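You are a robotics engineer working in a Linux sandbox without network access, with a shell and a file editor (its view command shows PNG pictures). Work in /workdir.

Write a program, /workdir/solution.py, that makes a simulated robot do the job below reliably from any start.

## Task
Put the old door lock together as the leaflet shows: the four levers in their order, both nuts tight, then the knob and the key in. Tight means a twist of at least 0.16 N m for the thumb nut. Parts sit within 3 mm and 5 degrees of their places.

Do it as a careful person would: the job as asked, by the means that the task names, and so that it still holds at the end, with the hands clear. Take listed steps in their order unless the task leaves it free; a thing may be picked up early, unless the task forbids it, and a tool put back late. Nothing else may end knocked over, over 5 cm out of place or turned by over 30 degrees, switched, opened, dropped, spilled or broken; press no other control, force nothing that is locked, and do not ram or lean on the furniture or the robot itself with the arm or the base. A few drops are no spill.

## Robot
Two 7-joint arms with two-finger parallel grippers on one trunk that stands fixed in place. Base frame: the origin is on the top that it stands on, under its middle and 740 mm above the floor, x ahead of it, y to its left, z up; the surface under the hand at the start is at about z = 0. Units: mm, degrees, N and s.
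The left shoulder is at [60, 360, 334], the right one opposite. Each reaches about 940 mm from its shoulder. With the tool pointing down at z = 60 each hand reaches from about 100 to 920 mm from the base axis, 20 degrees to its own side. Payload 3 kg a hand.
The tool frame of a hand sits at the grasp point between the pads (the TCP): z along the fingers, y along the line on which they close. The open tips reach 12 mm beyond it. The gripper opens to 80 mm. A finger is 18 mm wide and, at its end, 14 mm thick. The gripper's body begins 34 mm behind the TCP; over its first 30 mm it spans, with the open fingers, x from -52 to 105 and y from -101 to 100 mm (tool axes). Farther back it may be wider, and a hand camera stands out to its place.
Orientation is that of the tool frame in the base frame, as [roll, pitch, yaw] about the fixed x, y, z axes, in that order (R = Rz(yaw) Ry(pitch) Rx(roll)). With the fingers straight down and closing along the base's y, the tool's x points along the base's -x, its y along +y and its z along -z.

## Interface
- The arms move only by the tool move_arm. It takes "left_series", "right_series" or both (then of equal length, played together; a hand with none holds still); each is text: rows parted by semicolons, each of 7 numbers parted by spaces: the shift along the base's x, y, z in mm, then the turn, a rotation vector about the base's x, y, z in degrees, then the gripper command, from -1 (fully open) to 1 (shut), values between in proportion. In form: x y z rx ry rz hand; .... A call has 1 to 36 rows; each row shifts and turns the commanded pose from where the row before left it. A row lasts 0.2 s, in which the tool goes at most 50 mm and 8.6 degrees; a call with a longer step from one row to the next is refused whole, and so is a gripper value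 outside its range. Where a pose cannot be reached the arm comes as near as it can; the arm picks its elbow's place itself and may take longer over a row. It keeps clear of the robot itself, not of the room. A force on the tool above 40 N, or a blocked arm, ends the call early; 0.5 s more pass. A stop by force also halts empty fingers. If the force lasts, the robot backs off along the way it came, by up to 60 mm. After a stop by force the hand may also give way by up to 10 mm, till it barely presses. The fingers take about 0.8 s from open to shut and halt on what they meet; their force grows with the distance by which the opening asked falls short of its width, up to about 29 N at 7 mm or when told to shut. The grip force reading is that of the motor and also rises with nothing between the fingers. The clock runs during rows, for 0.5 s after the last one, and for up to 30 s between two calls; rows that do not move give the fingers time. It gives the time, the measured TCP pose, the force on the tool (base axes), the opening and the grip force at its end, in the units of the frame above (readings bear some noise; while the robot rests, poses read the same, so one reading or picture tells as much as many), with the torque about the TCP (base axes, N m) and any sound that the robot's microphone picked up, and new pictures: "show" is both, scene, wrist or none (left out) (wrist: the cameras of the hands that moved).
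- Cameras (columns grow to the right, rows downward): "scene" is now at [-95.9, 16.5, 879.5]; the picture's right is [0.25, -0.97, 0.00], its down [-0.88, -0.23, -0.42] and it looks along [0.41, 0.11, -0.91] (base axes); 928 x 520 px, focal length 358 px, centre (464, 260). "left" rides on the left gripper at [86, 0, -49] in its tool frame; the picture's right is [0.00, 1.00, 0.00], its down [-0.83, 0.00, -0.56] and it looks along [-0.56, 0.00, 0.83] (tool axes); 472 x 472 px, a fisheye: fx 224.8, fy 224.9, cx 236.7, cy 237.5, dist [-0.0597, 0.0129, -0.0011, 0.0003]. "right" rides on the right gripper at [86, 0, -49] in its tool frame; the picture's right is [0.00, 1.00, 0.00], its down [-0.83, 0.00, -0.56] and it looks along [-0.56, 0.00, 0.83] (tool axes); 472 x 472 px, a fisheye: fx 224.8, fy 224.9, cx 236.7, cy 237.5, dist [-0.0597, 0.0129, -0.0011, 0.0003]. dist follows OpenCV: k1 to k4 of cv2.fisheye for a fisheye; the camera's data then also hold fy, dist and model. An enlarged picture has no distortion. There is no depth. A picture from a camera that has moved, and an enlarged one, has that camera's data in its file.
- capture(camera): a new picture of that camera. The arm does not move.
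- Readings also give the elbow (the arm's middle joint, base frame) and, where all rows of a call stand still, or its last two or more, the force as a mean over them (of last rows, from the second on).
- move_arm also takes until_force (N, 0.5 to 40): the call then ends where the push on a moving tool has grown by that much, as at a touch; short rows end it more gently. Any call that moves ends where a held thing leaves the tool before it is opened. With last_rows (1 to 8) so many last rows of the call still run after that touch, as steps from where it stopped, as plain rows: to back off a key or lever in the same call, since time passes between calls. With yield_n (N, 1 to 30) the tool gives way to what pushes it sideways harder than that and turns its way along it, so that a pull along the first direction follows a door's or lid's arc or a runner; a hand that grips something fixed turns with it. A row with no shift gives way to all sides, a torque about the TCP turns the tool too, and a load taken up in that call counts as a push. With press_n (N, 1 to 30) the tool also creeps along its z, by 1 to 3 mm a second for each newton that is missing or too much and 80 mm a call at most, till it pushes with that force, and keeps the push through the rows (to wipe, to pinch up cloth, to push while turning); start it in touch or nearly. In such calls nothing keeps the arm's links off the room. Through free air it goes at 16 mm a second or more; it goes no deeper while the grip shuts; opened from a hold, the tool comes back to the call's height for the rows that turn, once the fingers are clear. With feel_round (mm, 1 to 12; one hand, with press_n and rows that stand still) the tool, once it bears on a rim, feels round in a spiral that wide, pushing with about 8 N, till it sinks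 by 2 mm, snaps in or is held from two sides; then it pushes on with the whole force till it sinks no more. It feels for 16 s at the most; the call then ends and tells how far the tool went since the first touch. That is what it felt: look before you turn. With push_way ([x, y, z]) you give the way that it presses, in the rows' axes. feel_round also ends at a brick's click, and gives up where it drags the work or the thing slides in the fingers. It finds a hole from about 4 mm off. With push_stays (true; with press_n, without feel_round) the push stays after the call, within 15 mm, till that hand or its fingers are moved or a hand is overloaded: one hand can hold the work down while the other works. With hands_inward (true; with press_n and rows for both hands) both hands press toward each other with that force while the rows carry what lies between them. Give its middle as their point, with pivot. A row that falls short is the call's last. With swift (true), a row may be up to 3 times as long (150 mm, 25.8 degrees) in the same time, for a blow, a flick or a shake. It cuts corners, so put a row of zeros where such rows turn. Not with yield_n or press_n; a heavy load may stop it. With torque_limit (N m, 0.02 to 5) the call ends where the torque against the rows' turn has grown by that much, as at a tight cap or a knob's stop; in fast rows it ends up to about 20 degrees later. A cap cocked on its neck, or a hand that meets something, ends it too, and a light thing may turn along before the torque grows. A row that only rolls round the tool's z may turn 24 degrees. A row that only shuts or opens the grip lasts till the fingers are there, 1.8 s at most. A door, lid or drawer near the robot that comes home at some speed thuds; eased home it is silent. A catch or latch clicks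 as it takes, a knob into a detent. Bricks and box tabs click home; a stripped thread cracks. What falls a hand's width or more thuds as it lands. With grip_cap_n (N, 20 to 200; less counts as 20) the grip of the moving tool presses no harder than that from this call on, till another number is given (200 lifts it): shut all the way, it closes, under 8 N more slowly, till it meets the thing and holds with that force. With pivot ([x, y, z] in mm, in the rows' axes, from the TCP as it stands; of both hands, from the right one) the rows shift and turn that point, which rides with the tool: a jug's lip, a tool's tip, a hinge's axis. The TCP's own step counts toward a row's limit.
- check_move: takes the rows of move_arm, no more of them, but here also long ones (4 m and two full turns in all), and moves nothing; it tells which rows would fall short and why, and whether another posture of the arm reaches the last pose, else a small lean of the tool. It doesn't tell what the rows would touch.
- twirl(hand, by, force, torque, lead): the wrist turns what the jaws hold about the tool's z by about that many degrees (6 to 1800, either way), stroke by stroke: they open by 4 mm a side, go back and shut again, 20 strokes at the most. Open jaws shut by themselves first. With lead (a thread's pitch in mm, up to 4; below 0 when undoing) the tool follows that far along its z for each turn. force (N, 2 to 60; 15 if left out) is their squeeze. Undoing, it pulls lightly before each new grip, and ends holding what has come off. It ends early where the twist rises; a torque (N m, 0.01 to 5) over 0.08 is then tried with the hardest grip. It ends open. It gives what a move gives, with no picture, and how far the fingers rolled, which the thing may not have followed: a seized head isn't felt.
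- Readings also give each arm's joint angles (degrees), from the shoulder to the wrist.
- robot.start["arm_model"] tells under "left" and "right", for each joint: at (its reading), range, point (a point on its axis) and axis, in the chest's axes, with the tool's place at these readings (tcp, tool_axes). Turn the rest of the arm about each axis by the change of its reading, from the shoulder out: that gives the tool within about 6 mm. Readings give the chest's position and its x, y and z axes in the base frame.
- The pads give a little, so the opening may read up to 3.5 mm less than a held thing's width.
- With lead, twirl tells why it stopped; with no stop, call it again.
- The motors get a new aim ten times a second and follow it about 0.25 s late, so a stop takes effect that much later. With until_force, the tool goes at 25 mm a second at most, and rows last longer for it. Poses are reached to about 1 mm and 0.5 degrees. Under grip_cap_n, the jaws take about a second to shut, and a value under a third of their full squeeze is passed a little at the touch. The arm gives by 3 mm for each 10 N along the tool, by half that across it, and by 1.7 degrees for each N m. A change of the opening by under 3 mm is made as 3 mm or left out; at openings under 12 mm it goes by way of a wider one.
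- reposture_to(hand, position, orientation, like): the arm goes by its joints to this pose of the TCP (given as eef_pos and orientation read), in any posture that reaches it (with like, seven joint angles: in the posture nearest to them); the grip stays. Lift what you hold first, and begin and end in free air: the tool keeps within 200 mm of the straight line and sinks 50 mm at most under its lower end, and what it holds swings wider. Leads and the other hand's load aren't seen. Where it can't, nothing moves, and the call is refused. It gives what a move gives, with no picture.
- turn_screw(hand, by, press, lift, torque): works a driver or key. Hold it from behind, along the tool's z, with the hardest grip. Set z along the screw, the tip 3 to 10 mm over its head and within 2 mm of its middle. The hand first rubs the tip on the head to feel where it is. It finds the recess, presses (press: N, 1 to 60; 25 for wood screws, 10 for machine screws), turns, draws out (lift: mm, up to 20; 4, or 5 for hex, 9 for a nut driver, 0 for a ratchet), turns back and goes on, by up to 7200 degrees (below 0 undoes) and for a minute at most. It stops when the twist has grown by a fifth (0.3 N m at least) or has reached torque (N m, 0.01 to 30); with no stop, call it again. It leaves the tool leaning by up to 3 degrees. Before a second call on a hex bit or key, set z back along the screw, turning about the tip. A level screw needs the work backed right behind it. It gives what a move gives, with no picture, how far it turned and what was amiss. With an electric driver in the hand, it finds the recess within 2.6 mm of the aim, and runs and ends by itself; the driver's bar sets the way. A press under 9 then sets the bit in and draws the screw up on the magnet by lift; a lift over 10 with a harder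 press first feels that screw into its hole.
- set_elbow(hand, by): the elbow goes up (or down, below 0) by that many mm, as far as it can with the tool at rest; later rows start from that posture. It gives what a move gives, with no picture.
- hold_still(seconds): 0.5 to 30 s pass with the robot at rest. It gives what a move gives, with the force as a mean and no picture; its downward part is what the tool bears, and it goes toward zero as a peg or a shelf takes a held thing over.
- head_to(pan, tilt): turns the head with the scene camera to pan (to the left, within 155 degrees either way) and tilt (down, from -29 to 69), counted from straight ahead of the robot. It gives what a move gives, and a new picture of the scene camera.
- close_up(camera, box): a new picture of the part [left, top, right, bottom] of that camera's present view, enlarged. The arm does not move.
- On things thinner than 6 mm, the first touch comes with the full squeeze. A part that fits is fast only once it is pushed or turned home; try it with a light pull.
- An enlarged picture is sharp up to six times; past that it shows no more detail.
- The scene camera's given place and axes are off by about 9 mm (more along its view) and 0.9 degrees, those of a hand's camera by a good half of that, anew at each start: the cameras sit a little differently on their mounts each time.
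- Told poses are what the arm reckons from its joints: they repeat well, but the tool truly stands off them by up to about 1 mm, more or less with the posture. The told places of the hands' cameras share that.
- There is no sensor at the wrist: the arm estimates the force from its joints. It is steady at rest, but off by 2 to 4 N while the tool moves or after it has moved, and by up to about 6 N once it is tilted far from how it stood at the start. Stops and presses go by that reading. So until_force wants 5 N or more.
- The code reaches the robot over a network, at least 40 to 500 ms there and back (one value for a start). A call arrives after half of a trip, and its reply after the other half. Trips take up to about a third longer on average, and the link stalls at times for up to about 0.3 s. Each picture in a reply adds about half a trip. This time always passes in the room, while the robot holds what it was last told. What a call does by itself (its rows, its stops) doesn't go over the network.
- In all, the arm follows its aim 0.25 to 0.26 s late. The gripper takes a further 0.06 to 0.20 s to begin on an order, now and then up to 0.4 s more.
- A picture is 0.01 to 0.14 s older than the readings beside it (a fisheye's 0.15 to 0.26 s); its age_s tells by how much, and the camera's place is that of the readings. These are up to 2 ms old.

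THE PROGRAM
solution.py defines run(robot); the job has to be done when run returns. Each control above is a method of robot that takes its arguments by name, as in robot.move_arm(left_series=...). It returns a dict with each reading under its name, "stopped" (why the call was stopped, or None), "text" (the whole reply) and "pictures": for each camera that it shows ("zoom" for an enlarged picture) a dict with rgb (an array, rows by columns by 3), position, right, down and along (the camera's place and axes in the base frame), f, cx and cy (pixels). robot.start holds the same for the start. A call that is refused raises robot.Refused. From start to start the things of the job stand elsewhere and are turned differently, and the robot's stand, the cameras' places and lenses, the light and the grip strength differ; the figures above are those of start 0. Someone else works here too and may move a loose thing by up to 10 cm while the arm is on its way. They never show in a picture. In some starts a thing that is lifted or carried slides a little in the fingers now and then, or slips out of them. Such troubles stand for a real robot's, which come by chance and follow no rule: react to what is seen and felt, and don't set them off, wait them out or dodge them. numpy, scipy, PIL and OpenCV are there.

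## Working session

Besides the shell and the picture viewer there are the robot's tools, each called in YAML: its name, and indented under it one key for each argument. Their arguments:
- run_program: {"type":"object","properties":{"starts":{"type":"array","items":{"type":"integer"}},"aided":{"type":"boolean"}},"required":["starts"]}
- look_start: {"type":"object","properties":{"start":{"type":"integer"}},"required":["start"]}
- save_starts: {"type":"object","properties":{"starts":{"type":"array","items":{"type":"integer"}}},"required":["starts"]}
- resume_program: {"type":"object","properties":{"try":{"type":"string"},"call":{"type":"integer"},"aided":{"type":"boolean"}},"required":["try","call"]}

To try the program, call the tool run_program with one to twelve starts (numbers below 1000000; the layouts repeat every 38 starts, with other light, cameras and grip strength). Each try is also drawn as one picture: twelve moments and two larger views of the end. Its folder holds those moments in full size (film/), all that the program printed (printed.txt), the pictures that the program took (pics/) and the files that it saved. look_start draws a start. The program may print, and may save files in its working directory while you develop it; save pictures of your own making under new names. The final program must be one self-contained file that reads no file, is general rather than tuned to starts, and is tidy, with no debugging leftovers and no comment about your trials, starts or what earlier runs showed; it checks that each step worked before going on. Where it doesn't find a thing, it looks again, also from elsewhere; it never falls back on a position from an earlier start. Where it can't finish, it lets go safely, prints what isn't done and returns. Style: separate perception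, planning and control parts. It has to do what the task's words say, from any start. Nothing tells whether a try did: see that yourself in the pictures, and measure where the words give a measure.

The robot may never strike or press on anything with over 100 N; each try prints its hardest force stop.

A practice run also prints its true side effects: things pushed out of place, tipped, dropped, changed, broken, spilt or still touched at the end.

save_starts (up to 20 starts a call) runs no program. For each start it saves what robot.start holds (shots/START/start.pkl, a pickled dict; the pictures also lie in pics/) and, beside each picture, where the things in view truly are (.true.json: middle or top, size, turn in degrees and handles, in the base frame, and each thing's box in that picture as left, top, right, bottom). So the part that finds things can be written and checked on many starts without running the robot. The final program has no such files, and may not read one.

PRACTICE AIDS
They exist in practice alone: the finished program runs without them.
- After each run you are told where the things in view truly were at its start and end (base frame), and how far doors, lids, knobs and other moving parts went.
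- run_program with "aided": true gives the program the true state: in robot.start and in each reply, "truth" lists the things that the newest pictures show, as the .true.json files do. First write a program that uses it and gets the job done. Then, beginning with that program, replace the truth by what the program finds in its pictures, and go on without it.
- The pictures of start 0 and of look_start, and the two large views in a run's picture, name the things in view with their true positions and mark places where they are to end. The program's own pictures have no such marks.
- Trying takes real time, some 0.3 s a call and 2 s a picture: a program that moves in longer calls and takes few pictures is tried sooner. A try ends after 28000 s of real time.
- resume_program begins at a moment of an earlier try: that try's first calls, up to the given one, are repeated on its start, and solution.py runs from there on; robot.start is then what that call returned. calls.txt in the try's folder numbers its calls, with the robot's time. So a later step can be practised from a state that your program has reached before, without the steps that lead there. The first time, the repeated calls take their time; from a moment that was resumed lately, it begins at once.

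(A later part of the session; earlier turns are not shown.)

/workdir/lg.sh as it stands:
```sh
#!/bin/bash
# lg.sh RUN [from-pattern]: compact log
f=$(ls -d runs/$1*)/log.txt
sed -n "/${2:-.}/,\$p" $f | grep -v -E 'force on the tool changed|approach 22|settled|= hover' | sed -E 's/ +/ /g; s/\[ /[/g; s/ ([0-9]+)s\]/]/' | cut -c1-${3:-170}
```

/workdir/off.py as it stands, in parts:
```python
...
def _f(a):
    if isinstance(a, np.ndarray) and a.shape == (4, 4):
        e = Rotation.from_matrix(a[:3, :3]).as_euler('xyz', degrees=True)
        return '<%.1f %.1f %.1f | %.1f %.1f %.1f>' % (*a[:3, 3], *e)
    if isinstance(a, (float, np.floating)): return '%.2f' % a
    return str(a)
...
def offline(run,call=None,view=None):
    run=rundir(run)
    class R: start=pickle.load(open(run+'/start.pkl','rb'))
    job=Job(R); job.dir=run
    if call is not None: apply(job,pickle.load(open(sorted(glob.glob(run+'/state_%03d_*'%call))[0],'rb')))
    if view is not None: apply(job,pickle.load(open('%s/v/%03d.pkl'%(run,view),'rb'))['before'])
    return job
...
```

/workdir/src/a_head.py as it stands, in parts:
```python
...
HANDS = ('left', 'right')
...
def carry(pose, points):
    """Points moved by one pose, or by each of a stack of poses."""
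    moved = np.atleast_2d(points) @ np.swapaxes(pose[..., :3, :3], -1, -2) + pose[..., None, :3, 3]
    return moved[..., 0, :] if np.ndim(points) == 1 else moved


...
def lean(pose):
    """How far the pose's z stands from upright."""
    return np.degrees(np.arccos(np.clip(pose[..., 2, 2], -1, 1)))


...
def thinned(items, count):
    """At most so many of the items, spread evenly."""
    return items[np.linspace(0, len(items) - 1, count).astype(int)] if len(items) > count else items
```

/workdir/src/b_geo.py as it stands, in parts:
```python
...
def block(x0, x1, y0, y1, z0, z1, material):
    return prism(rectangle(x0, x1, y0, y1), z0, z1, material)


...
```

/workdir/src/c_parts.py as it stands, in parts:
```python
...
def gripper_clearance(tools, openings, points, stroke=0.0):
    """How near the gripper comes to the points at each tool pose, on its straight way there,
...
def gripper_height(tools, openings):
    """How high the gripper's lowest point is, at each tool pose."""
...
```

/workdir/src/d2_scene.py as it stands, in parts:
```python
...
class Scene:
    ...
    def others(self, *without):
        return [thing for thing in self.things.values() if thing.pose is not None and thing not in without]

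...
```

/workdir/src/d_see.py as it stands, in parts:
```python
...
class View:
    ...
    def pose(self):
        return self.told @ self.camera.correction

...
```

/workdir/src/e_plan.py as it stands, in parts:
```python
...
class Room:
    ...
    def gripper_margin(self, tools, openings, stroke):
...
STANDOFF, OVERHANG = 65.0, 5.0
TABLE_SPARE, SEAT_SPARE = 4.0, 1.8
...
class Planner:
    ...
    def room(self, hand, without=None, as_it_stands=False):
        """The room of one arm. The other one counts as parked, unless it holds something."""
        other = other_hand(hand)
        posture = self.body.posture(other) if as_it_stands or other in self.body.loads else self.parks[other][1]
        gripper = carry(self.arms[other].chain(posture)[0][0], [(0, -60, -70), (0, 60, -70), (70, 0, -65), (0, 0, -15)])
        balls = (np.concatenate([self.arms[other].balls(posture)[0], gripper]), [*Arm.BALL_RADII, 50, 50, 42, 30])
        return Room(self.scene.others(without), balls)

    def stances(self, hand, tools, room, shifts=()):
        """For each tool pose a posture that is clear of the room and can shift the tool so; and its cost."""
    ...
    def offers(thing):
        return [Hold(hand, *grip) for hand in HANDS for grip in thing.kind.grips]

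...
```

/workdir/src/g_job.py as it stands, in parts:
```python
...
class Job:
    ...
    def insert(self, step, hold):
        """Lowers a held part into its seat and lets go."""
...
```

View /tmp/a.png

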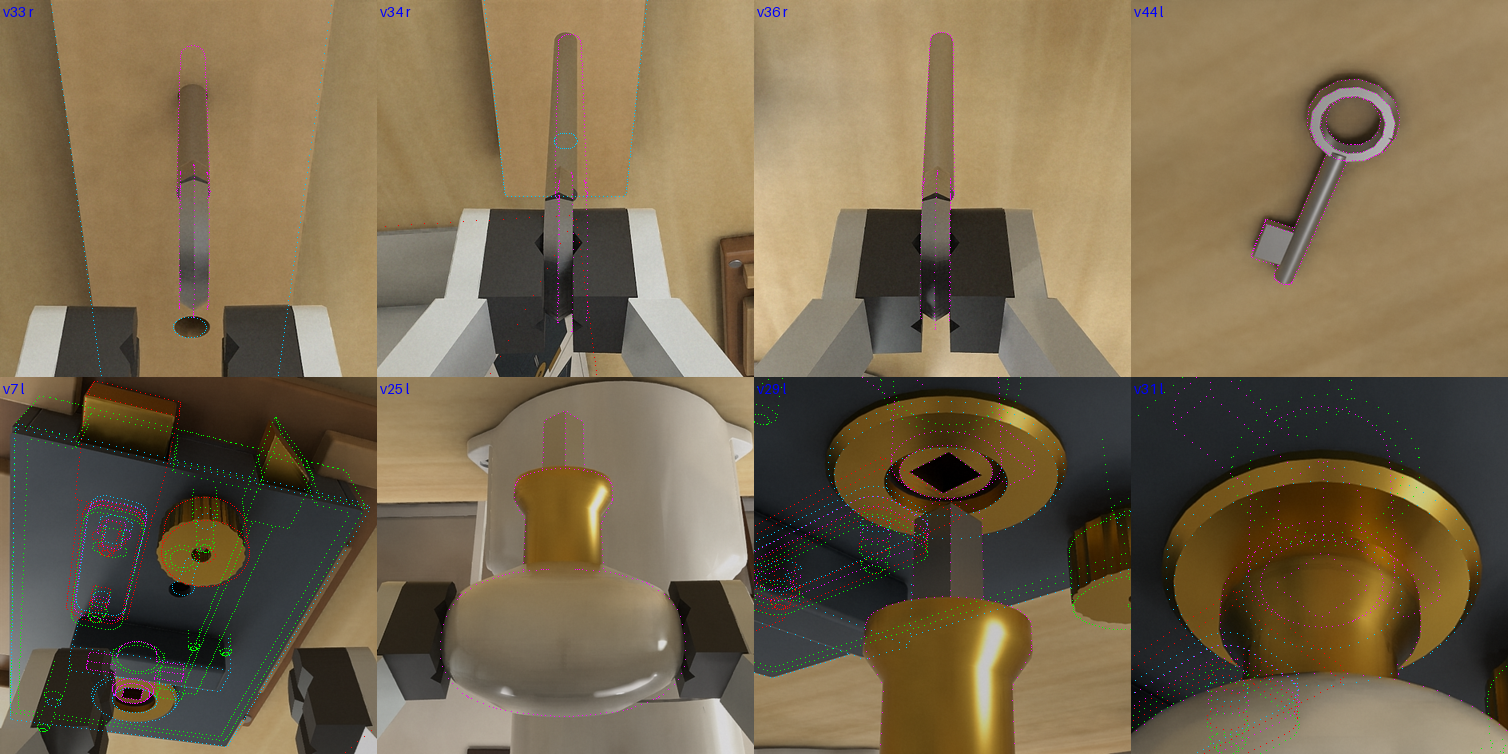

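```bash
cd /workdir; grep -h -E "SLIP|TROUBLE|in the way" runs/024*/log.txt | cut -d']' -f2- | cut -c1-70 | sort | uniq -c; ./lg.sh 024_start36 "= black" 150 | head -5; cat > /tmp/d.py <<'E'
import sys; sys.path.insert(0,'/workdir')
from off import *
from off import _f
def why(job,name):
    P=job.planner; S=job.scene; th=S[name]; print(name,_f(th.pose))
    for hand in HANDS:
        mine=[o for o in P.offers(th) if o.hand==hand]; sp=SEAT_SPARE
        tools=th.pose@np.array([o.grip for o in mine]); op=np.array([o.width+2*sp for o in mine]); sl=180-lean(tools)
        ok=(sl<62)&(gripper_height(tools,op)>0.3); room=P.room(hand,th)
        tools=tools[ok]; op=op[ok]; m=room.gripper_margin(tools,op,sp+1.5); block={}
        for o in S.others(th):
            mo=gripper_clearance(tools,op,carry(o.pose,thinned(o.shape.cloud,3000)),sp+1.5)
            if (mo<0.4).any(): block[o.name]=int((mo<0.4).sum())
        t2=tools[m>0.4]; n3=np.isfinite(P.stances(hand,t2,room,(STANDOFF*Z,-STANDOFF*t2[:,:3,2]))[1]).sum() if len(t2) else 0
        print(hand,'low ok',ok.sum(),'best margin %.1f'%m.max(initial=-99),block,'clear',len(t2),'final',n3)
if __name__=='__main__':
    job=offline(sys.argv[1],int(sys.argv[2])); why(job,sys.argv[3])
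    for n in sys.argv[4:]: print(n,_f(job.scene[n].pose))
E
cp /tmp/d.py why.py; python3 why.py 024_start36 366 'black lever' board latch
```

```text
      1  SLIP the dead bolt slipped out of the fingers stopped in row 5 (left 
      1  TROUBLE the copper lever is no longer where it was
      1  TROUBLE the dead bolt is no longer where it was
      1  TROUBLE the dead bolt slipped out of the fingers
      2  TROUBLE the fingers met something on their way to the brass lever
     10  TROUBLE the fingers met something on their way to the cover
     10  TROUBLE the fingers met something on their way to the follower
     10  TROUBLE there is no way to grip the black lever
      1  TROUBLE there is no way to grip the dead bolt
[324 v112] ===== black lever
[324 v112] sits? black lever [-22.11 330.93 -12.83 -4.16 2.14 59.03]
[324 v112] TROUBLE there is no way to grip the black lever
[329 v114] refine black lever 0.72 <304.1 352.7 15.6 | -0.5 0.9 -28.5> [0.72 0.72 0.67 0.66 0.64 0.61]
[329 v114] sits? black lever [-23.43 332.44 -11.88 -0.43 0.5 61.04]Traceback (most recent call last):
  File "/workdir/why.py", line 17, in <module>
    job=offline(sys.argv[1],int(sys.argv[2])); why(job,sys.argv[3])
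  File "/workdir/off.py", line 27, in offline
    if call is not None: apply(job,pickle.load(open(sorted(glob.glob(run+'/state_%03d_*'%call))[0],'rb')))
                                                    ~~~~~~~~~~~~~~~~~~~~~~~~~~~~~~~~~~~~~~~~~~~^^^
IndexError: list index out of range
```

```bash
cd /workdir; ls; wc -l src/*; ls runs | tail -20
```

```text
build.py
c1.py
c2.py
c3.py
c4.py
c5.py
c6.py
c7.py
c8.py
devfit.py
devtail.py
dv.py
ed.py
exp.py
exp_measure.py
kin.py
lg.sh
m1.py
m2.py
m3.py
m4.py
m5.py
mont.py
off.py
pics
resume.py
rp.sh
runs
shots
show.py
solution.py
src
start0
sv.py
t1.py
t2.py
t3.py
t4.py
tab.py
why.py
xlib.py
   110 src/a_head.py
   140 src/b_geo.py
   269 src/c_parts.py
   133 src/d2_scene.py
   488 src/d_see.py
   425 src/e_plan.py
   120 src/f_ctl.py
   474 src/g_job.py
  2159 total
015_start0
016_start0
017_start19
018_start19
019_start19
020_start19
021_start19
022_start19
023_start19
024_start22
024_start23
024_start27
024_start36
025_start19
026_start27
027_start27
028_start27
029_start27
030_start27
031_start27
```

```bash
cd /workdir; cat src/a_head.py src/b_geo.py src/c_parts.py
```

```text
"""Puts the old door lock together as its leaflet shows.

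Parts of this file: shapes (what the things look like), perception (where they are),
planning (how an arm can take and bring them), control (moving the robot) and the job.
Lengths are mm and angles degrees; a pose is a 4 x 4 matrix in the base frame.
"""
import contextlib
import functools
import heapq
import itertools
from collections import namedtuple

import cv2
import numpy as np
from scipy.optimize import least_squares
from scipy.spatial import ConvexHull, cKDTree
from scipy.spatial.transform import Rotation

X, Y, Z = np.eye(3)
HANDS = ('left', 'right')


class Trouble(Exception):
    """Something did not work out; the text says what."""


class NoWay(Trouble):
    """An arm cannot be brought where it is needed."""


class Lost(Trouble):
    """A thing is not found anywhere."""


def shift(x=0.0, y=0.0, z=0.0):
    pose = np.eye(4)
    pose[:3, 3] = x, y, z
    return pose


def spin(vector):
    """The pose that turns by a rotation vector, given in degrees."""
    pose = np.eye(4)
    pose[:3, :3] = Rotation.from_rotvec(np.radians(vector)).as_matrix()
    return pose


def roll(angle):
    return spin([angle, 0, 0])


def pitch(angle):
    return spin([0, angle, 0])


def yaw(angle):
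    return spin([0, 0, angle])


def inverse(pose):
    return np.linalg.inv(pose)


def carry(pose, points):
    """Points moved by one pose, or by each of a stack of poses."""
    moved = np.atleast_2d(points) @ np.swapaxes(pose[..., :3, :3], -1, -2) + pose[..., None, :3, 3]
    return moved[..., 0, :] if np.ndim(points) == 1 else moved


def nudged(pose, step):
    """The pose shifted by step[:3] and turned about its own origin by step[3:], in base axes."""
    result = spin(step[3:]) @ pose
    result[:3, 3] = pose[:3, 3] + step[:3]
    return result


def step_between(start, end):
    """The step that nudged() needs to bring start to end."""
    turn = Rotation.from_matrix(end[:3, :3] @ start[:3, :3].T).as_rotvec()
    return np.concatenate([end[:3, 3] - start[:3, 3], np.degrees(turn)])


def turn_between(start, end):
    """The angle between two poses, or between stacks of them."""
    trace = np.sum(start[..., :3, :3] * end[..., :3, :3], axis=(-1, -2))
    return np.degrees(np.arccos(np.clip((trace - 1) / 2, -1, 1)))


def heading(pose):
    return np.degrees(np.arctan2(pose[1, 0], pose[0, 0]))


def lean(pose):
    """How far the pose's z stands from upright."""
    return np.degrees(np.arccos(np.clip(pose[..., 2, 2], -1, 1)))


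def norm(vectors):
    return np.linalg.norm(vectors, axis=-1)


def unit(vectors):
    return vectors / np.maximum(norm(vectors), 1e-9)[..., None]


def thinned(items, count):
    """At most so many of the items, spread evenly."""
    return items[np.linspace(0, len(items) - 1, count).astype(int)] if len(items) > count else items


# ---------------------------------------------------------------------------------------------
# Shapes
# ---------------------------------------------------------------------------------------------

class Solid:
    """A convex piece of one material."""

    def __init__(self, points, material):
        points = np.asarray(points, float)
        hull = ConvexHull(points)
        self.material = material
        self.corners = points[hull.vertices]
        self.planes = np.unique(np.round(hull.equations, 5) + 0.0, axis=0)
        self.triangles = points[hull.simplices]
        self.normals = hull.equations[:, :3]
        self.edges = [(*points[np.delete(hull.simplices[i], k)], self.normals[i], self.normals[j])
                      for i, others in enumerate(hull.neighbors) for k, j in enumerate(others)
                      if j > i and self.normals[i] @ self.normals[j] < 0.9999]

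    def distance(self, points):
        """How far points lie outside; below zero they lie inside."""
        return (points @ self.planes[:, :3].T + self.planes[:, 3]).max(-1)

    def hides(self, points, eye):
        outside = points @ self.planes[:, :3].T + self.planes[:, 3] + 0.2
        rate = (eye - points) @ self.planes[:, :3].T
        crossing = -outside / np.where(np.abs(rate) < 1e-9, 1e-9, rate)
        entry = np.where(rate <= -1e-9, crossing, 0).max(1)
        leave = np.where(rate > -1e-9, crossing, 1).min(1)
        return np.maximum(entry, 0) < np.minimum(leave, 1)


def circle(x, y, radius, sides=24):
    angles = np.arange(sides) * 2 * np.pi / sides
    return np.column_stack([x + radius * np.cos(angles), y + radius * np.sin(angles)])


def rectangle(x0, x1, y0, y1):
    return np.array([(x0, y0), (x1, y0), (x1, y1), (x0, y1)], float)


def rounded(x0, x1, y0, y1, radius):
    centres = rectangle(x0 + radius, x1 - radius, y0 + radius, y1 - radius)
    return np.concatenate([circle(x, y, radius, 16) for x, y in centres])


def raised(outline, z):
    return np.column_stack([outline, np.full(len(outline), float(z))])


def prism(outline, z0, z1, material):
    return Solid(np.concatenate([raised(outline, z0), raised(outline, z1)]), material)


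def block(x0, x1, y0, y1, z0, z1, material):
    return prism(rectangle(x0, x1, y0, y1), z0, z1, material)


def lathed(x, y, profile, material, sides=24):
    """A round piece about an upright axis; the profile lists (radius, z)."""
    return Solid(np.concatenate([raised(circle(x, y, r, sides), z) for r, z in profile]), material)


class Shape:
    """A thing made of solids, with holes (anticlockwise outline, z of the rim, +1 up or -1 down).

    It holds points along its edges and points on its faces, to compare with pictures."""

    def __init__(self, solids, holes=(), spacing=2.0):
        self.solids = solids
        self.corners = np.concatenate([solid.corners for solid in solids])
        self.middle = (self.corners.min(0) + self.corners.max(0)) / 2
        self.radius = norm(self.corners - self.middle).max()
        self._sample_edges(holes, spacing)
        self._sample_faces(holes, 1.3 * spacing)
        self.cloud = np.concatenate([self.points, self.skin])

    def _sample_edges(self, holes, spacing):
        edges = [(*edge, solid.material) for solid in self.solids for edge in solid.edges]
        for outline, z, facing in holes:
            rim = raised(np.asarray(outline, float), z)
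            material = min(self.solids, key=lambda solid: solid.distance(rim).mean()).material
            for a, b in zip(rim, np.roll(rim, -1, 0)):
                wall = np.cross([0, 0, 1], b - a) / norm(b - a)
                edges.append((a, b, np.array([0, 0, facing]), wall, material))
        rim_start = sum(len(solid.edges) for solid in self.solids)
        rows = []
        for k, (a, b, first, second, material) in enumerate(edges):
            count = int(np.ceil(norm(b - a) / spacing))
            rows += [(a + (b - a) * (i + 0.5) / count, (b - a) / norm(b - a), first, second,
                      norm(b - a) / count / spacing, k >= rim_start, material) for i in range(count)]
        columns = [np.array(column) for column in zip(*rows)]
        points, _, first, second, _, rims, _ = columns
        keep = rims | np.all([self.distance(points + a * first + b * second) > -0.05
                              for a, b in ((0.2, 0.2), (0.3, -0.15), (-0.15, 0.3))], 0)
        (self.points, self.tangents, self.first, self.second, self.shares, self.rims,
         self.materials) = (column[keep] for column in columns)
        self.sharp = np.sum(self.first * self.second, 1) < 0.8

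    def _sample_faces(self, holes, spacing):
        random = np.random.default_rng(0)
        points, normals, materials = [], [], []
        for solid in self.solids:
            a, b, c = solid.triangles.transpose(1, 0, 2)
            filled = np.cumsum(norm(np.cross(b - a, c - a)) / 2 / spacing ** 2)
            which = np.searchsorted(filled, np.arange(0.5, filled[-1]))
            weights = random.dirichlet([1, 1, 1], len(which))
            points.append(np.einsum('ij,ijk->ik', weights, solid.triangles[which]))
            normals.append(solid.normals[which])
            materials += [solid.material] * len(which)
        points, normals = np.concatenate(points), np.concatenate(normals)
        keep = self.distance(points + 0.3 * normals) > 0.1
        for outline, z, _ in holes:
            contour = np.asarray(outline, np.float32)
            for k in np.flatnonzero(np.abs(points[:, 2] - z) < 0.1):
                keep[k] &= cv2.pointPolygonTest(contour, tuple(points[k, :2]), False) < 0
        self.skin, self.skin_normals = points[keep], normals[keep]
        self.skin_materials = np.array(materials)[keep]

    def distance(self, points):
        return np.min([solid.distance(points) for solid in self.solids], 0)

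    def hides(self, points, eye):
        return np.any([solid.hides(points, eye) for solid in self.solids], 0)

    def edges_seen(self, eye):
        """Which edge points show from an eye (in the shape's frame), and whether they are outline."""
        sight = eye - self.points
        first, second = np.sum(self.first * sight, 1) > 0, np.sum(self.second * sight, 1) > 0
        outline = first != second
        seen = np.flatnonzero(np.where(self.rims, first, outline | (self.sharp & first & second)))
        seen = seen[~self.hides(self.points[seen], eye)]
        return seen, outline[seen] | self.rims[seen]

    def skin_seen(self, eye):
        sight = eye - self.skin
        seen = np.flatnonzero(np.sum(self.skin_normals * sight, 1) > 0.25 * norm(sight))
        return seen[~self.hides(self.skin[seen], eye)]


FINGER_TIP = 12.0
FULL_OPENING = 80.0


@functools.lru_cache(maxsize=None)
def gripper_shape(opening):
    """The gripper in its tool frame."""
    solids = [block(-26, 26, -101, 101, -100, -34, 'white'), block(-52, -26, -18, 18, -80, -38, 'black')]
    for side in (1, -1):
        inner, outer, root = side * (opening / 2 + np.array([0.3, 15, 27]))
        solids.append(block(-9.3, 9.3, inner, outer, -6.5, FINGER_TIP, 'black'))
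        solids.append(Solid(np.concatenate([raised(rectangle(-9.3, 9.3, inner, outer), -6.5),
                                            raised(rectangle(-11, 11, inner, root), -24),
                                            raised(rectangle(-11, 11, inner, root), -34)]), 'white'))
    return Shape(solids, spacing=12)


CAMERA_HOUSING = Shape([block(26, 107, -20, 20, -95, -34, 'black')], spacing=12)
SHUT_PADS = Shape([block(-7.6, 10.2, -9.3, 9.3, -6.5, 8.4, 'black')], spacing=0.8)


def gripper_clearance(tools, openings, points, stroke=0.0):
    """How near the gripper comes to the points at each tool pose, on its straight way there,
    and while each finger closes by a stroke."""
    x, y, z = np.moveaxis(carry(inverse(tools), points).astype(np.float32), -1, 0)
    beside = np.abs(y) - np.asarray(openings, np.float32)[..., None] / 2
    flare = np.clip(-6.5 - z, 0, 18)
    fingers = np.maximum.reduce([np.abs(x) - 9.3 - 0.1 * flare, -beside - stroke, beside - 14.7 - 0.65 * flare,
                                 z - FINGER_TIP, (np.abs(x) + z - 19.5) / 1.41])
    body = np.maximum(np.abs(x) - 31, np.abs(y) - 101)
    camera = np.maximum(np.abs(x - 27.5) - 79.5, np.abs(y) - 22)
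    bulk = np.maximum(np.minimum(body, camera), z + 34)
    return np.minimum(fingers, bulk - 3).min(-1, initial=50)


def gripper_height(tools, openings):
    """How high the gripper's lowest point is, at each tool pose."""
    x, y, z = np.moveaxis(tools[..., 2, :3], -1, 0)
    fingers = (np.minimum(z * FINGER_TIP - 7.5 * np.abs(x), z * (FINGER_TIP - 2) - 9.3 * np.abs(x))
               - np.abs(y) * (openings / 2 + 14.7))
    body = -34 * z - 31 * np.abs(x) - 101 * np.abs(y)
    camera = -34 * z + np.minimum(107 * x, -52 * x) - 22 * np.abs(y)
    return tools[..., 2, 3] + np.minimum(fingers, np.minimum(body, camera) - 5)


def pinches(point, across, width, insets, cost=0.0):
    """Tool poses all round a point, closing along `across`, with the point an inset from the tips."""
    along = -Z if abs(across[2]) < 0.5 else Y
    result = []
    for side, tilt, (rank, inset) in itertools.product((1, -1), range(0, 360, 15), enumerate(insets)):
        frame = shift(*point)
        frame[:3, :3] = np.column_stack([np.cross(side * across, along), side * across, along])
        slant = (tilt + 45) % 90 - 45
        toward_corner = 6 * np.clip(slant / 25, -1, 1) * (inset < 3)
        tool = frame @ pitch(tilt) @ shift(toward_corner, 0, inset - FINGER_TIP)
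        result.append((tool, width, cost + 0.5 * rank + abs(toward_corner) / 12))
    return result


def round_pinches(z, width, insets, step, cost=0.0):
    return [pinch for angle in range(0, 180, step)
            for pinch in pinches((0, 0, z), yaw(angle)[:3, 0], width, insets, cost)]


def resting(shape, down):
    """The pose in which a shape lies on the plane z = 0, on the side that faces most nearly `down`."""
    normals = ConvexHull(shape.corners).equations[:, :3]
    normal = normals[np.argmax(normals @ down)]
    axis = np.cross(normal, -Z)
    return grounded(shape, spin((unit(axis) if norm(axis) > 1e-6 else X)
                                * np.degrees(np.arccos(np.clip(-normal[2], -1, 1)))))


def grounded(shape, pose):
    return shift(z=-carry(pose, shape.corners)[:, 2].min()) @ pose


class Kind:
    """A kind of thing: its shape, the poses that leave it the same (twins), the ways in which it can
    lie (rests, the usual one first), its usual height and the ways to grip it (tool poses in its frame)."""

    def __init__(self, shape, twins=(), sides=(), leans=(), height=0.0, grips=()):
        self.shape, self.height, self.loose = shape, height, bool(grips)
        self.twins = np.array([np.eye(4), *twins])
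        self.period = 360 // int(np.sum(lean(self.twins) < 1))
        self.rests = [grounded(shape, np.eye(4))] + [resting(shape, down) for down in sides]
        self.leans = [grounded(shape, pitch(angle)) for angle in leans]
        self.slack = (5, 5, 5, 12, 12, 10) if self.loose else (10, 10, 1, 0.3, 0.3, 5)
        self.grips = [(tool, width, cost) for tool, width, cost in grips
                      if gripper_clearance(tool, width + 3, thinned(shape.cloud, 1500)) > 0.5]

    def rested(self, pose):
        """The pose made to lie flat on the table or at the usual height, if it all but does."""
        for rest, twin, height in itertools.product(self.rests, self.twins, (0, self.height)):
            flat = yaw(heading(pose @ inverse(rest @ twin))) @ shift(z=height) @ rest @ twin
            flat[:2, 3] += (carry(pose, self.shape.middle) - carry(flat, self.shape.middle))[:2]
            if norm(carry(flat, self.shape.corners) - carry(pose, self.shape.corners)).max() < 2:
                return flat
        return pose


class Thing:
    """A thing on the table or in a hand; its pose is None while it is not known."""

    def __init__(self, name, kind):
        self.name, self.kind, self.shape = name, kind, kind.shape
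        self.pose, self.inspected = None, False

    @property
    def middle(self):
        return carry(self.pose, self.shape.middle)

    @property
    def corners(self):
        return carry(self.pose, self.shape.corners)


# The lock, in the frame of its case: z = 0 is the case's underside and the bolts shoot toward -x.
FLOOR, RIM, COVER_TOP, STUD_TOP = 4.0, 22.0, 25.0, 37.0
PIVOT, KEY_WAY, KNOB_WAY, STUDS = (0, -22), (-28, 5), (40, 0), ((-58, 5.5), (56, -34))
LATCH_WAY = 28.1
BOLT_PLATE, LEVER_PLATE = 3.0, 2.5
JIG_HEIGHT = 12.0
THREAD_PITCH = 1.0


def pin(x, y, radius, z0, z1, material='steel'):
    return lathed(x, y, [(radius, z0), (radius, z1 - 1.1), (radius - 1.1, z1)], material, 16)


def case_kind():
    walls = [(-75, 75, -52.5, -49), (-75, 75, 49, 52.5), (71.5, 75, -49, 49),
             (-75, -71.5, -49, -36), (-75, -71.5, -8, 19), (-75, -71.5, 37, 49)]
    solids = [block(-75, 75, -52.5, 52.5, 0, FLOOR, 'iron')] + [block(*wall, 0, RIM, 'iron') for wall in walls]
    solids += [prism(circle(*KNOB_WAY, 12.2), FLOOR, 7.4, 'iron'), prism(circle(*KEY_WAY, 6.6), FLOOR, 9.3, 'brass'),
               pin(*PIVOT, 3, FLOOR, 21.4), pin(16, 20.9, 2.5, FLOOR, 15.1), pin(16, 35.3, 2.5, FLOOR, 15.1)]
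    for x, y in STUDS:
        solids += [prism(circle(x, y, 4, 16), FLOOR, RIM, 'iron'), pin(x, y, 2.55, RIM, STUD_TOP)]
    holes = [(circle(*KNOB_WAY, 10), 7.4, 1), (circle(*KEY_WAY, 4.7), 9.3, 1)]
    return Kind(Shape(solids, holes), height=JIG_HEIGHT)


def jig_kind():
    solids = [block(-99.4, 99.4, -76.8, 76.8, -JIG_HEIGHT, 0, 'wood')]
    for side in (1, -1):
        solids.append(block(-50, 50, side * 53.8, side * 66.4, 0, 9, 'wood'))
        solids += [block(end * 76, end * 89, side * 40.3, side * 66.3, 0, 9, 'wood') for end in (1, -1)]
    return Kind(Shape(solids, spacing=3))


def dead_bolt_kind():
    shape = Shape([block(-50, -14, -13, 13, 0, 11.3, 'brass'), block(-14, 50, -13, 13, 0, 2.9, 'brass'),
                   pin(2, 0, 2.5, 2.9, 16.3)], [(rectangle(33, 42.9, -3.5, 3.5), 2.9, 1),
                                                (rectangle(33, 42.9, -3.5, 3.5), 0, -1)], 1.5)
    grips = (pinches((2, 0, 10.5), Y, 5, (6,)) + pinches((-23, 0, 5.7), Y, 26, (4, 1.5), 0.2)
             + pinches((-47.5, 0, 8.6), Y, 26, (2.2,), 3) + pinches((-40, 0, 5.7), Y, 26, (4, 1.5), 1)
             + pinches((-26, 0, 5.65), Z, 11.3, (9,), 0.5))
    return Kind(shape, sides=(Y, -Y, Z), grips=grips, leans=(-20, -10, 10, 20))


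def lever_kind(material, gate):
    half = [(-23.3, 3.3), (gate - 1.9, 3.3), (gate - 1.9, 5.7), (gate + 1.9, 5.7), (gate + 1.9, 3.3), (-10.6, 3.3)]
    window = [(x, -y) for x, y in half] + half[::-1]
    holes = [(outline, z, facing) for outline in (window, circle(19, 0, 3.45, 16))
             for z, facing in ((LEVER_PLATE, 1), (0, -1))]
    shape = Shape([prism(rounded(-29, 29, -10, 10, 5.4), 0, LEVER_PLATE, material)], holes, 1.5)
    grips = [grip for x in (0, 3, 6.5, -5, 13, -13) for insets, cost in (((4, 2.9), 0), ((0.6,), 5))
             for grip in pinches((x, 0, LEVER_PLATE / 2), Y, 20, insets, cost + abs(x - 3) / 10)]
    return Kind(shape, [shift(z=LEVER_PLATE) @ roll(180)], grips=grips, leans=(-15, 15), height=15)


def follower_kind():
    square = rectangle(-4.13, 4.13, -4.13, 4.13)
    shape = Shape([lathed(0, 0, [(9.05, 0), (9.05, 18.8), (7.55, 20.3)], 'brass', 32),
                   block(-3.1, 3.1, -21.9, 21.9, 4.9, 9.7, 'brass')], [(square, 20.3, 1), (square, 0, -1)], 1.2)
    grips = (pinches((0, 0, 12), X, 18.1, (6.5,)) + round_pinches(15, 18.1, (3.5,), 30, 0.7)
             + pinches((0, 0, 10.15), Z, 20.3, (6.5,), 1))
    return Kind(shape, [yaw(180)], (X, Z), grips=grips)


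def latch_kind():
    head = [(-71.5, -8), (-38.6, -8), (-38.6, 7.7), (-59.4, 7.7)]
    shape = Shape([prism(np.array(head), 0, 11.7, 'brass'), block(-38.6, 71.5, -3.75, 3.75, 0, 7.6, 'steel'),
                   block(64.3, 71.5, -15.7, -3.75, 0, 11.8, 'steel')], spacing=1.5)
    grips = [grip for x in (-26, -12, 6, 18, 50) for across in (Y, Z)
             for grip in pinches((x, 0, 3.8), across, 7.5, (2.5, 1), abs(x + 8) / 30)]
    grips += pinches((-49, 0, 5.85), Y, 15.7, (4, 1.5), 1.5) + pinches((-50, 0, 5.85), Z, 11.7, (5,), 1.5)
    return Kind(shape, sides=(Y, -Y, Z), grips=grips, leans=(-9, 9))


def cover_kind():
    x, y = KEY_WAY
    keyhole = [*circle(x, y, 3.94, 12)[np.r_[8:12, 0:5]], (x - 3.3, y + 2.15), (x - 13.5, y + 2.15),
               (x - 13.5, y - 2.15), (x - 3.3, y - 2.15)]
    holes = [(circle(*KNOB_WAY, 9.6), 6.5, 1), (keyhole, 3, 1)] + [(circle(*at, 3.1, 12), 3, 1) for at in STUDS]
    shape = Shape([block(-75, 75, -52.5, 52.5, 0, 3, 'iron'), block(-6.8, 6.8, -28, 28, 3, 18, 'iron'),
                   lathed(*KNOB_WAY, [(18.6, 3), (18.6, 5.5), (17.6, 6.5)], 'brass', 32)], holes)
    return Kind(shape, grips=pinches((0, 0, 13), X, 13.6, (5, 2.5)) + pinches((0, 0, 13), Y, 56, (5, 2.5), 2))


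def nut_kind():
    holes = [(circle(0, 0, 2.85, 16), 15, 1), (circle(0, 0, 3.6, 16), 0, -1)]
    shape = Shape([prism(circle(0, 0, 12.3, 32), 4, 15, 'brass'), prism(circle(0, 0, 7), 0, 4, 'brass')], holes, 1.2)
    return Kind(shape, [yaw(angle) for angle in range(30, 360, 30)], (X, Z), grips=round_pinches(9.5, 24.6, (4.3,), 30))


SPINDLE = Shape([block(-3.7, 3.7, -3.7, 3.7, 0, 19, 'mirror')], spacing=0.6)


def knob_kind():
    angles = np.radians(np.arange(-75, 76, 15))
    head = np.column_stack([24.5 * np.cos(angles) ** 0.78,
                            52.05 + 12.7 * np.sign(angles) * np.abs(np.sin(angles)) ** 0.78])
    shape = Shape([*SPINDLE.solids,
                   lathed(0, 0, [(11.85, 19), (11.85, 22.2), (8.9, 27.7)], 'brass'),
                   prism(circle(0, 0, 8.9), 27.7, 45, 'brass'), lathed(0, 0, head, 'white', 32)], spacing=1.5)
    return Kind(shape, [yaw(90), yaw(180), yaw(270)], (unit(np.array([1, 0, -0.37])), Z),
                grips=round_pinches(52, 49, (8,), 15))


def key_kind():
    angles = np.linspace(0, 2 * np.pi, 15)[:, None]
    outward, sideways = circle(10.45, 0, 2.72, 6).T
    ring = np.stack([outward * np.cos(angles), sideways + 0 * angles, 62.5 + outward * np.sin(angles)], -1)
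    solids = [prism(circle(0, 0, 3.2, 16), 0, 51, 'mirror'), block(-12.5, -3, -1.3, 1.3, 5, 19.5, 'mirror')]
    solids += [Solid(ring[k:k + 2].reshape(-1, 3), 'mirror') for k in range(len(ring) - 1)]
    grips = (pinches((0, 0, 62.5), Y, 4.7, (8, 4)) + pinches((0, 0, 62.5), X, 26, (6, 1.5), 3)
             + pinches((0, 0, 33), X, 6.4, (2.2,), 2))
    return Kind(Shape(solids, spacing=1.2), sides=(Y, -Y), grips=grips)


def socket_shape():
    """The follower's top, as it shows through the cover."""
    square = rectangle(-4.13, 4.13, -4.13, 4.13)
    return Shape([prism(circle(0, 0, 7.55), 20.2, 20.3, 'brass')], [(square, 20.3, 1)], 0.6)


def board_kind():
    rails = [block(-135, 135, y - 3, y + 3, 8, 15, 'wood') for y in (20, -20)]
    return Kind(Shape([block(-150, 150, -60, 60, 0, 8, 'wood')] + rails, spacing=3), [yaw(180)])


KEY_IN_BLOCK = shift(48, 0, 5)


def key_block_kind():
    return Kind(Shape([block(-80, 80, -30, 30, 0, 25, 'wood'), prism(circle(-40, 0, 5.3, 16), 24, 25.25, 'hole')]))


LEAFLET_FACE = shift(y=-96) @ roll(np.degrees(np.arctan2(265, 96 + 38)))


def leaflet_kind():
    """The tent that the leaflet forms, with a margin."""
    outline = (-104, 0), (102, 0), (32, 270), (44, 270)
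    return Kind(Shape([Solid([(x, y, z) for x in (-218, 218) for y, z in outline], 'paper')], spacing=8))


def trunk_kind(shoulders):
    """The robot's own fixed parts: the feet of its arms and the mast of its head."""
    solids = [prism(circle(0, 0, 58), 0, 25, 'iron'),
              Solid(np.concatenate([raised(circle(0, 0, 34, 8), 0), raised(circle(-40, 0, 34, 8), 800)]), 'iron')]
    for x, y, z in shoulders:
        solids += [prism(np.concatenate([circle(x, y, 78), circle(x - 70, y, 85)]), 0, 140, 'white'),
                   prism(circle(x, y, 68), 140, z, 'white'),
                   lathed(x, y, [(70, z - 100), (120, z - 40), (120, z + 40), (70, z + 90)], 'white')]
    return Kind(Shape(solids, spacing=10))
```

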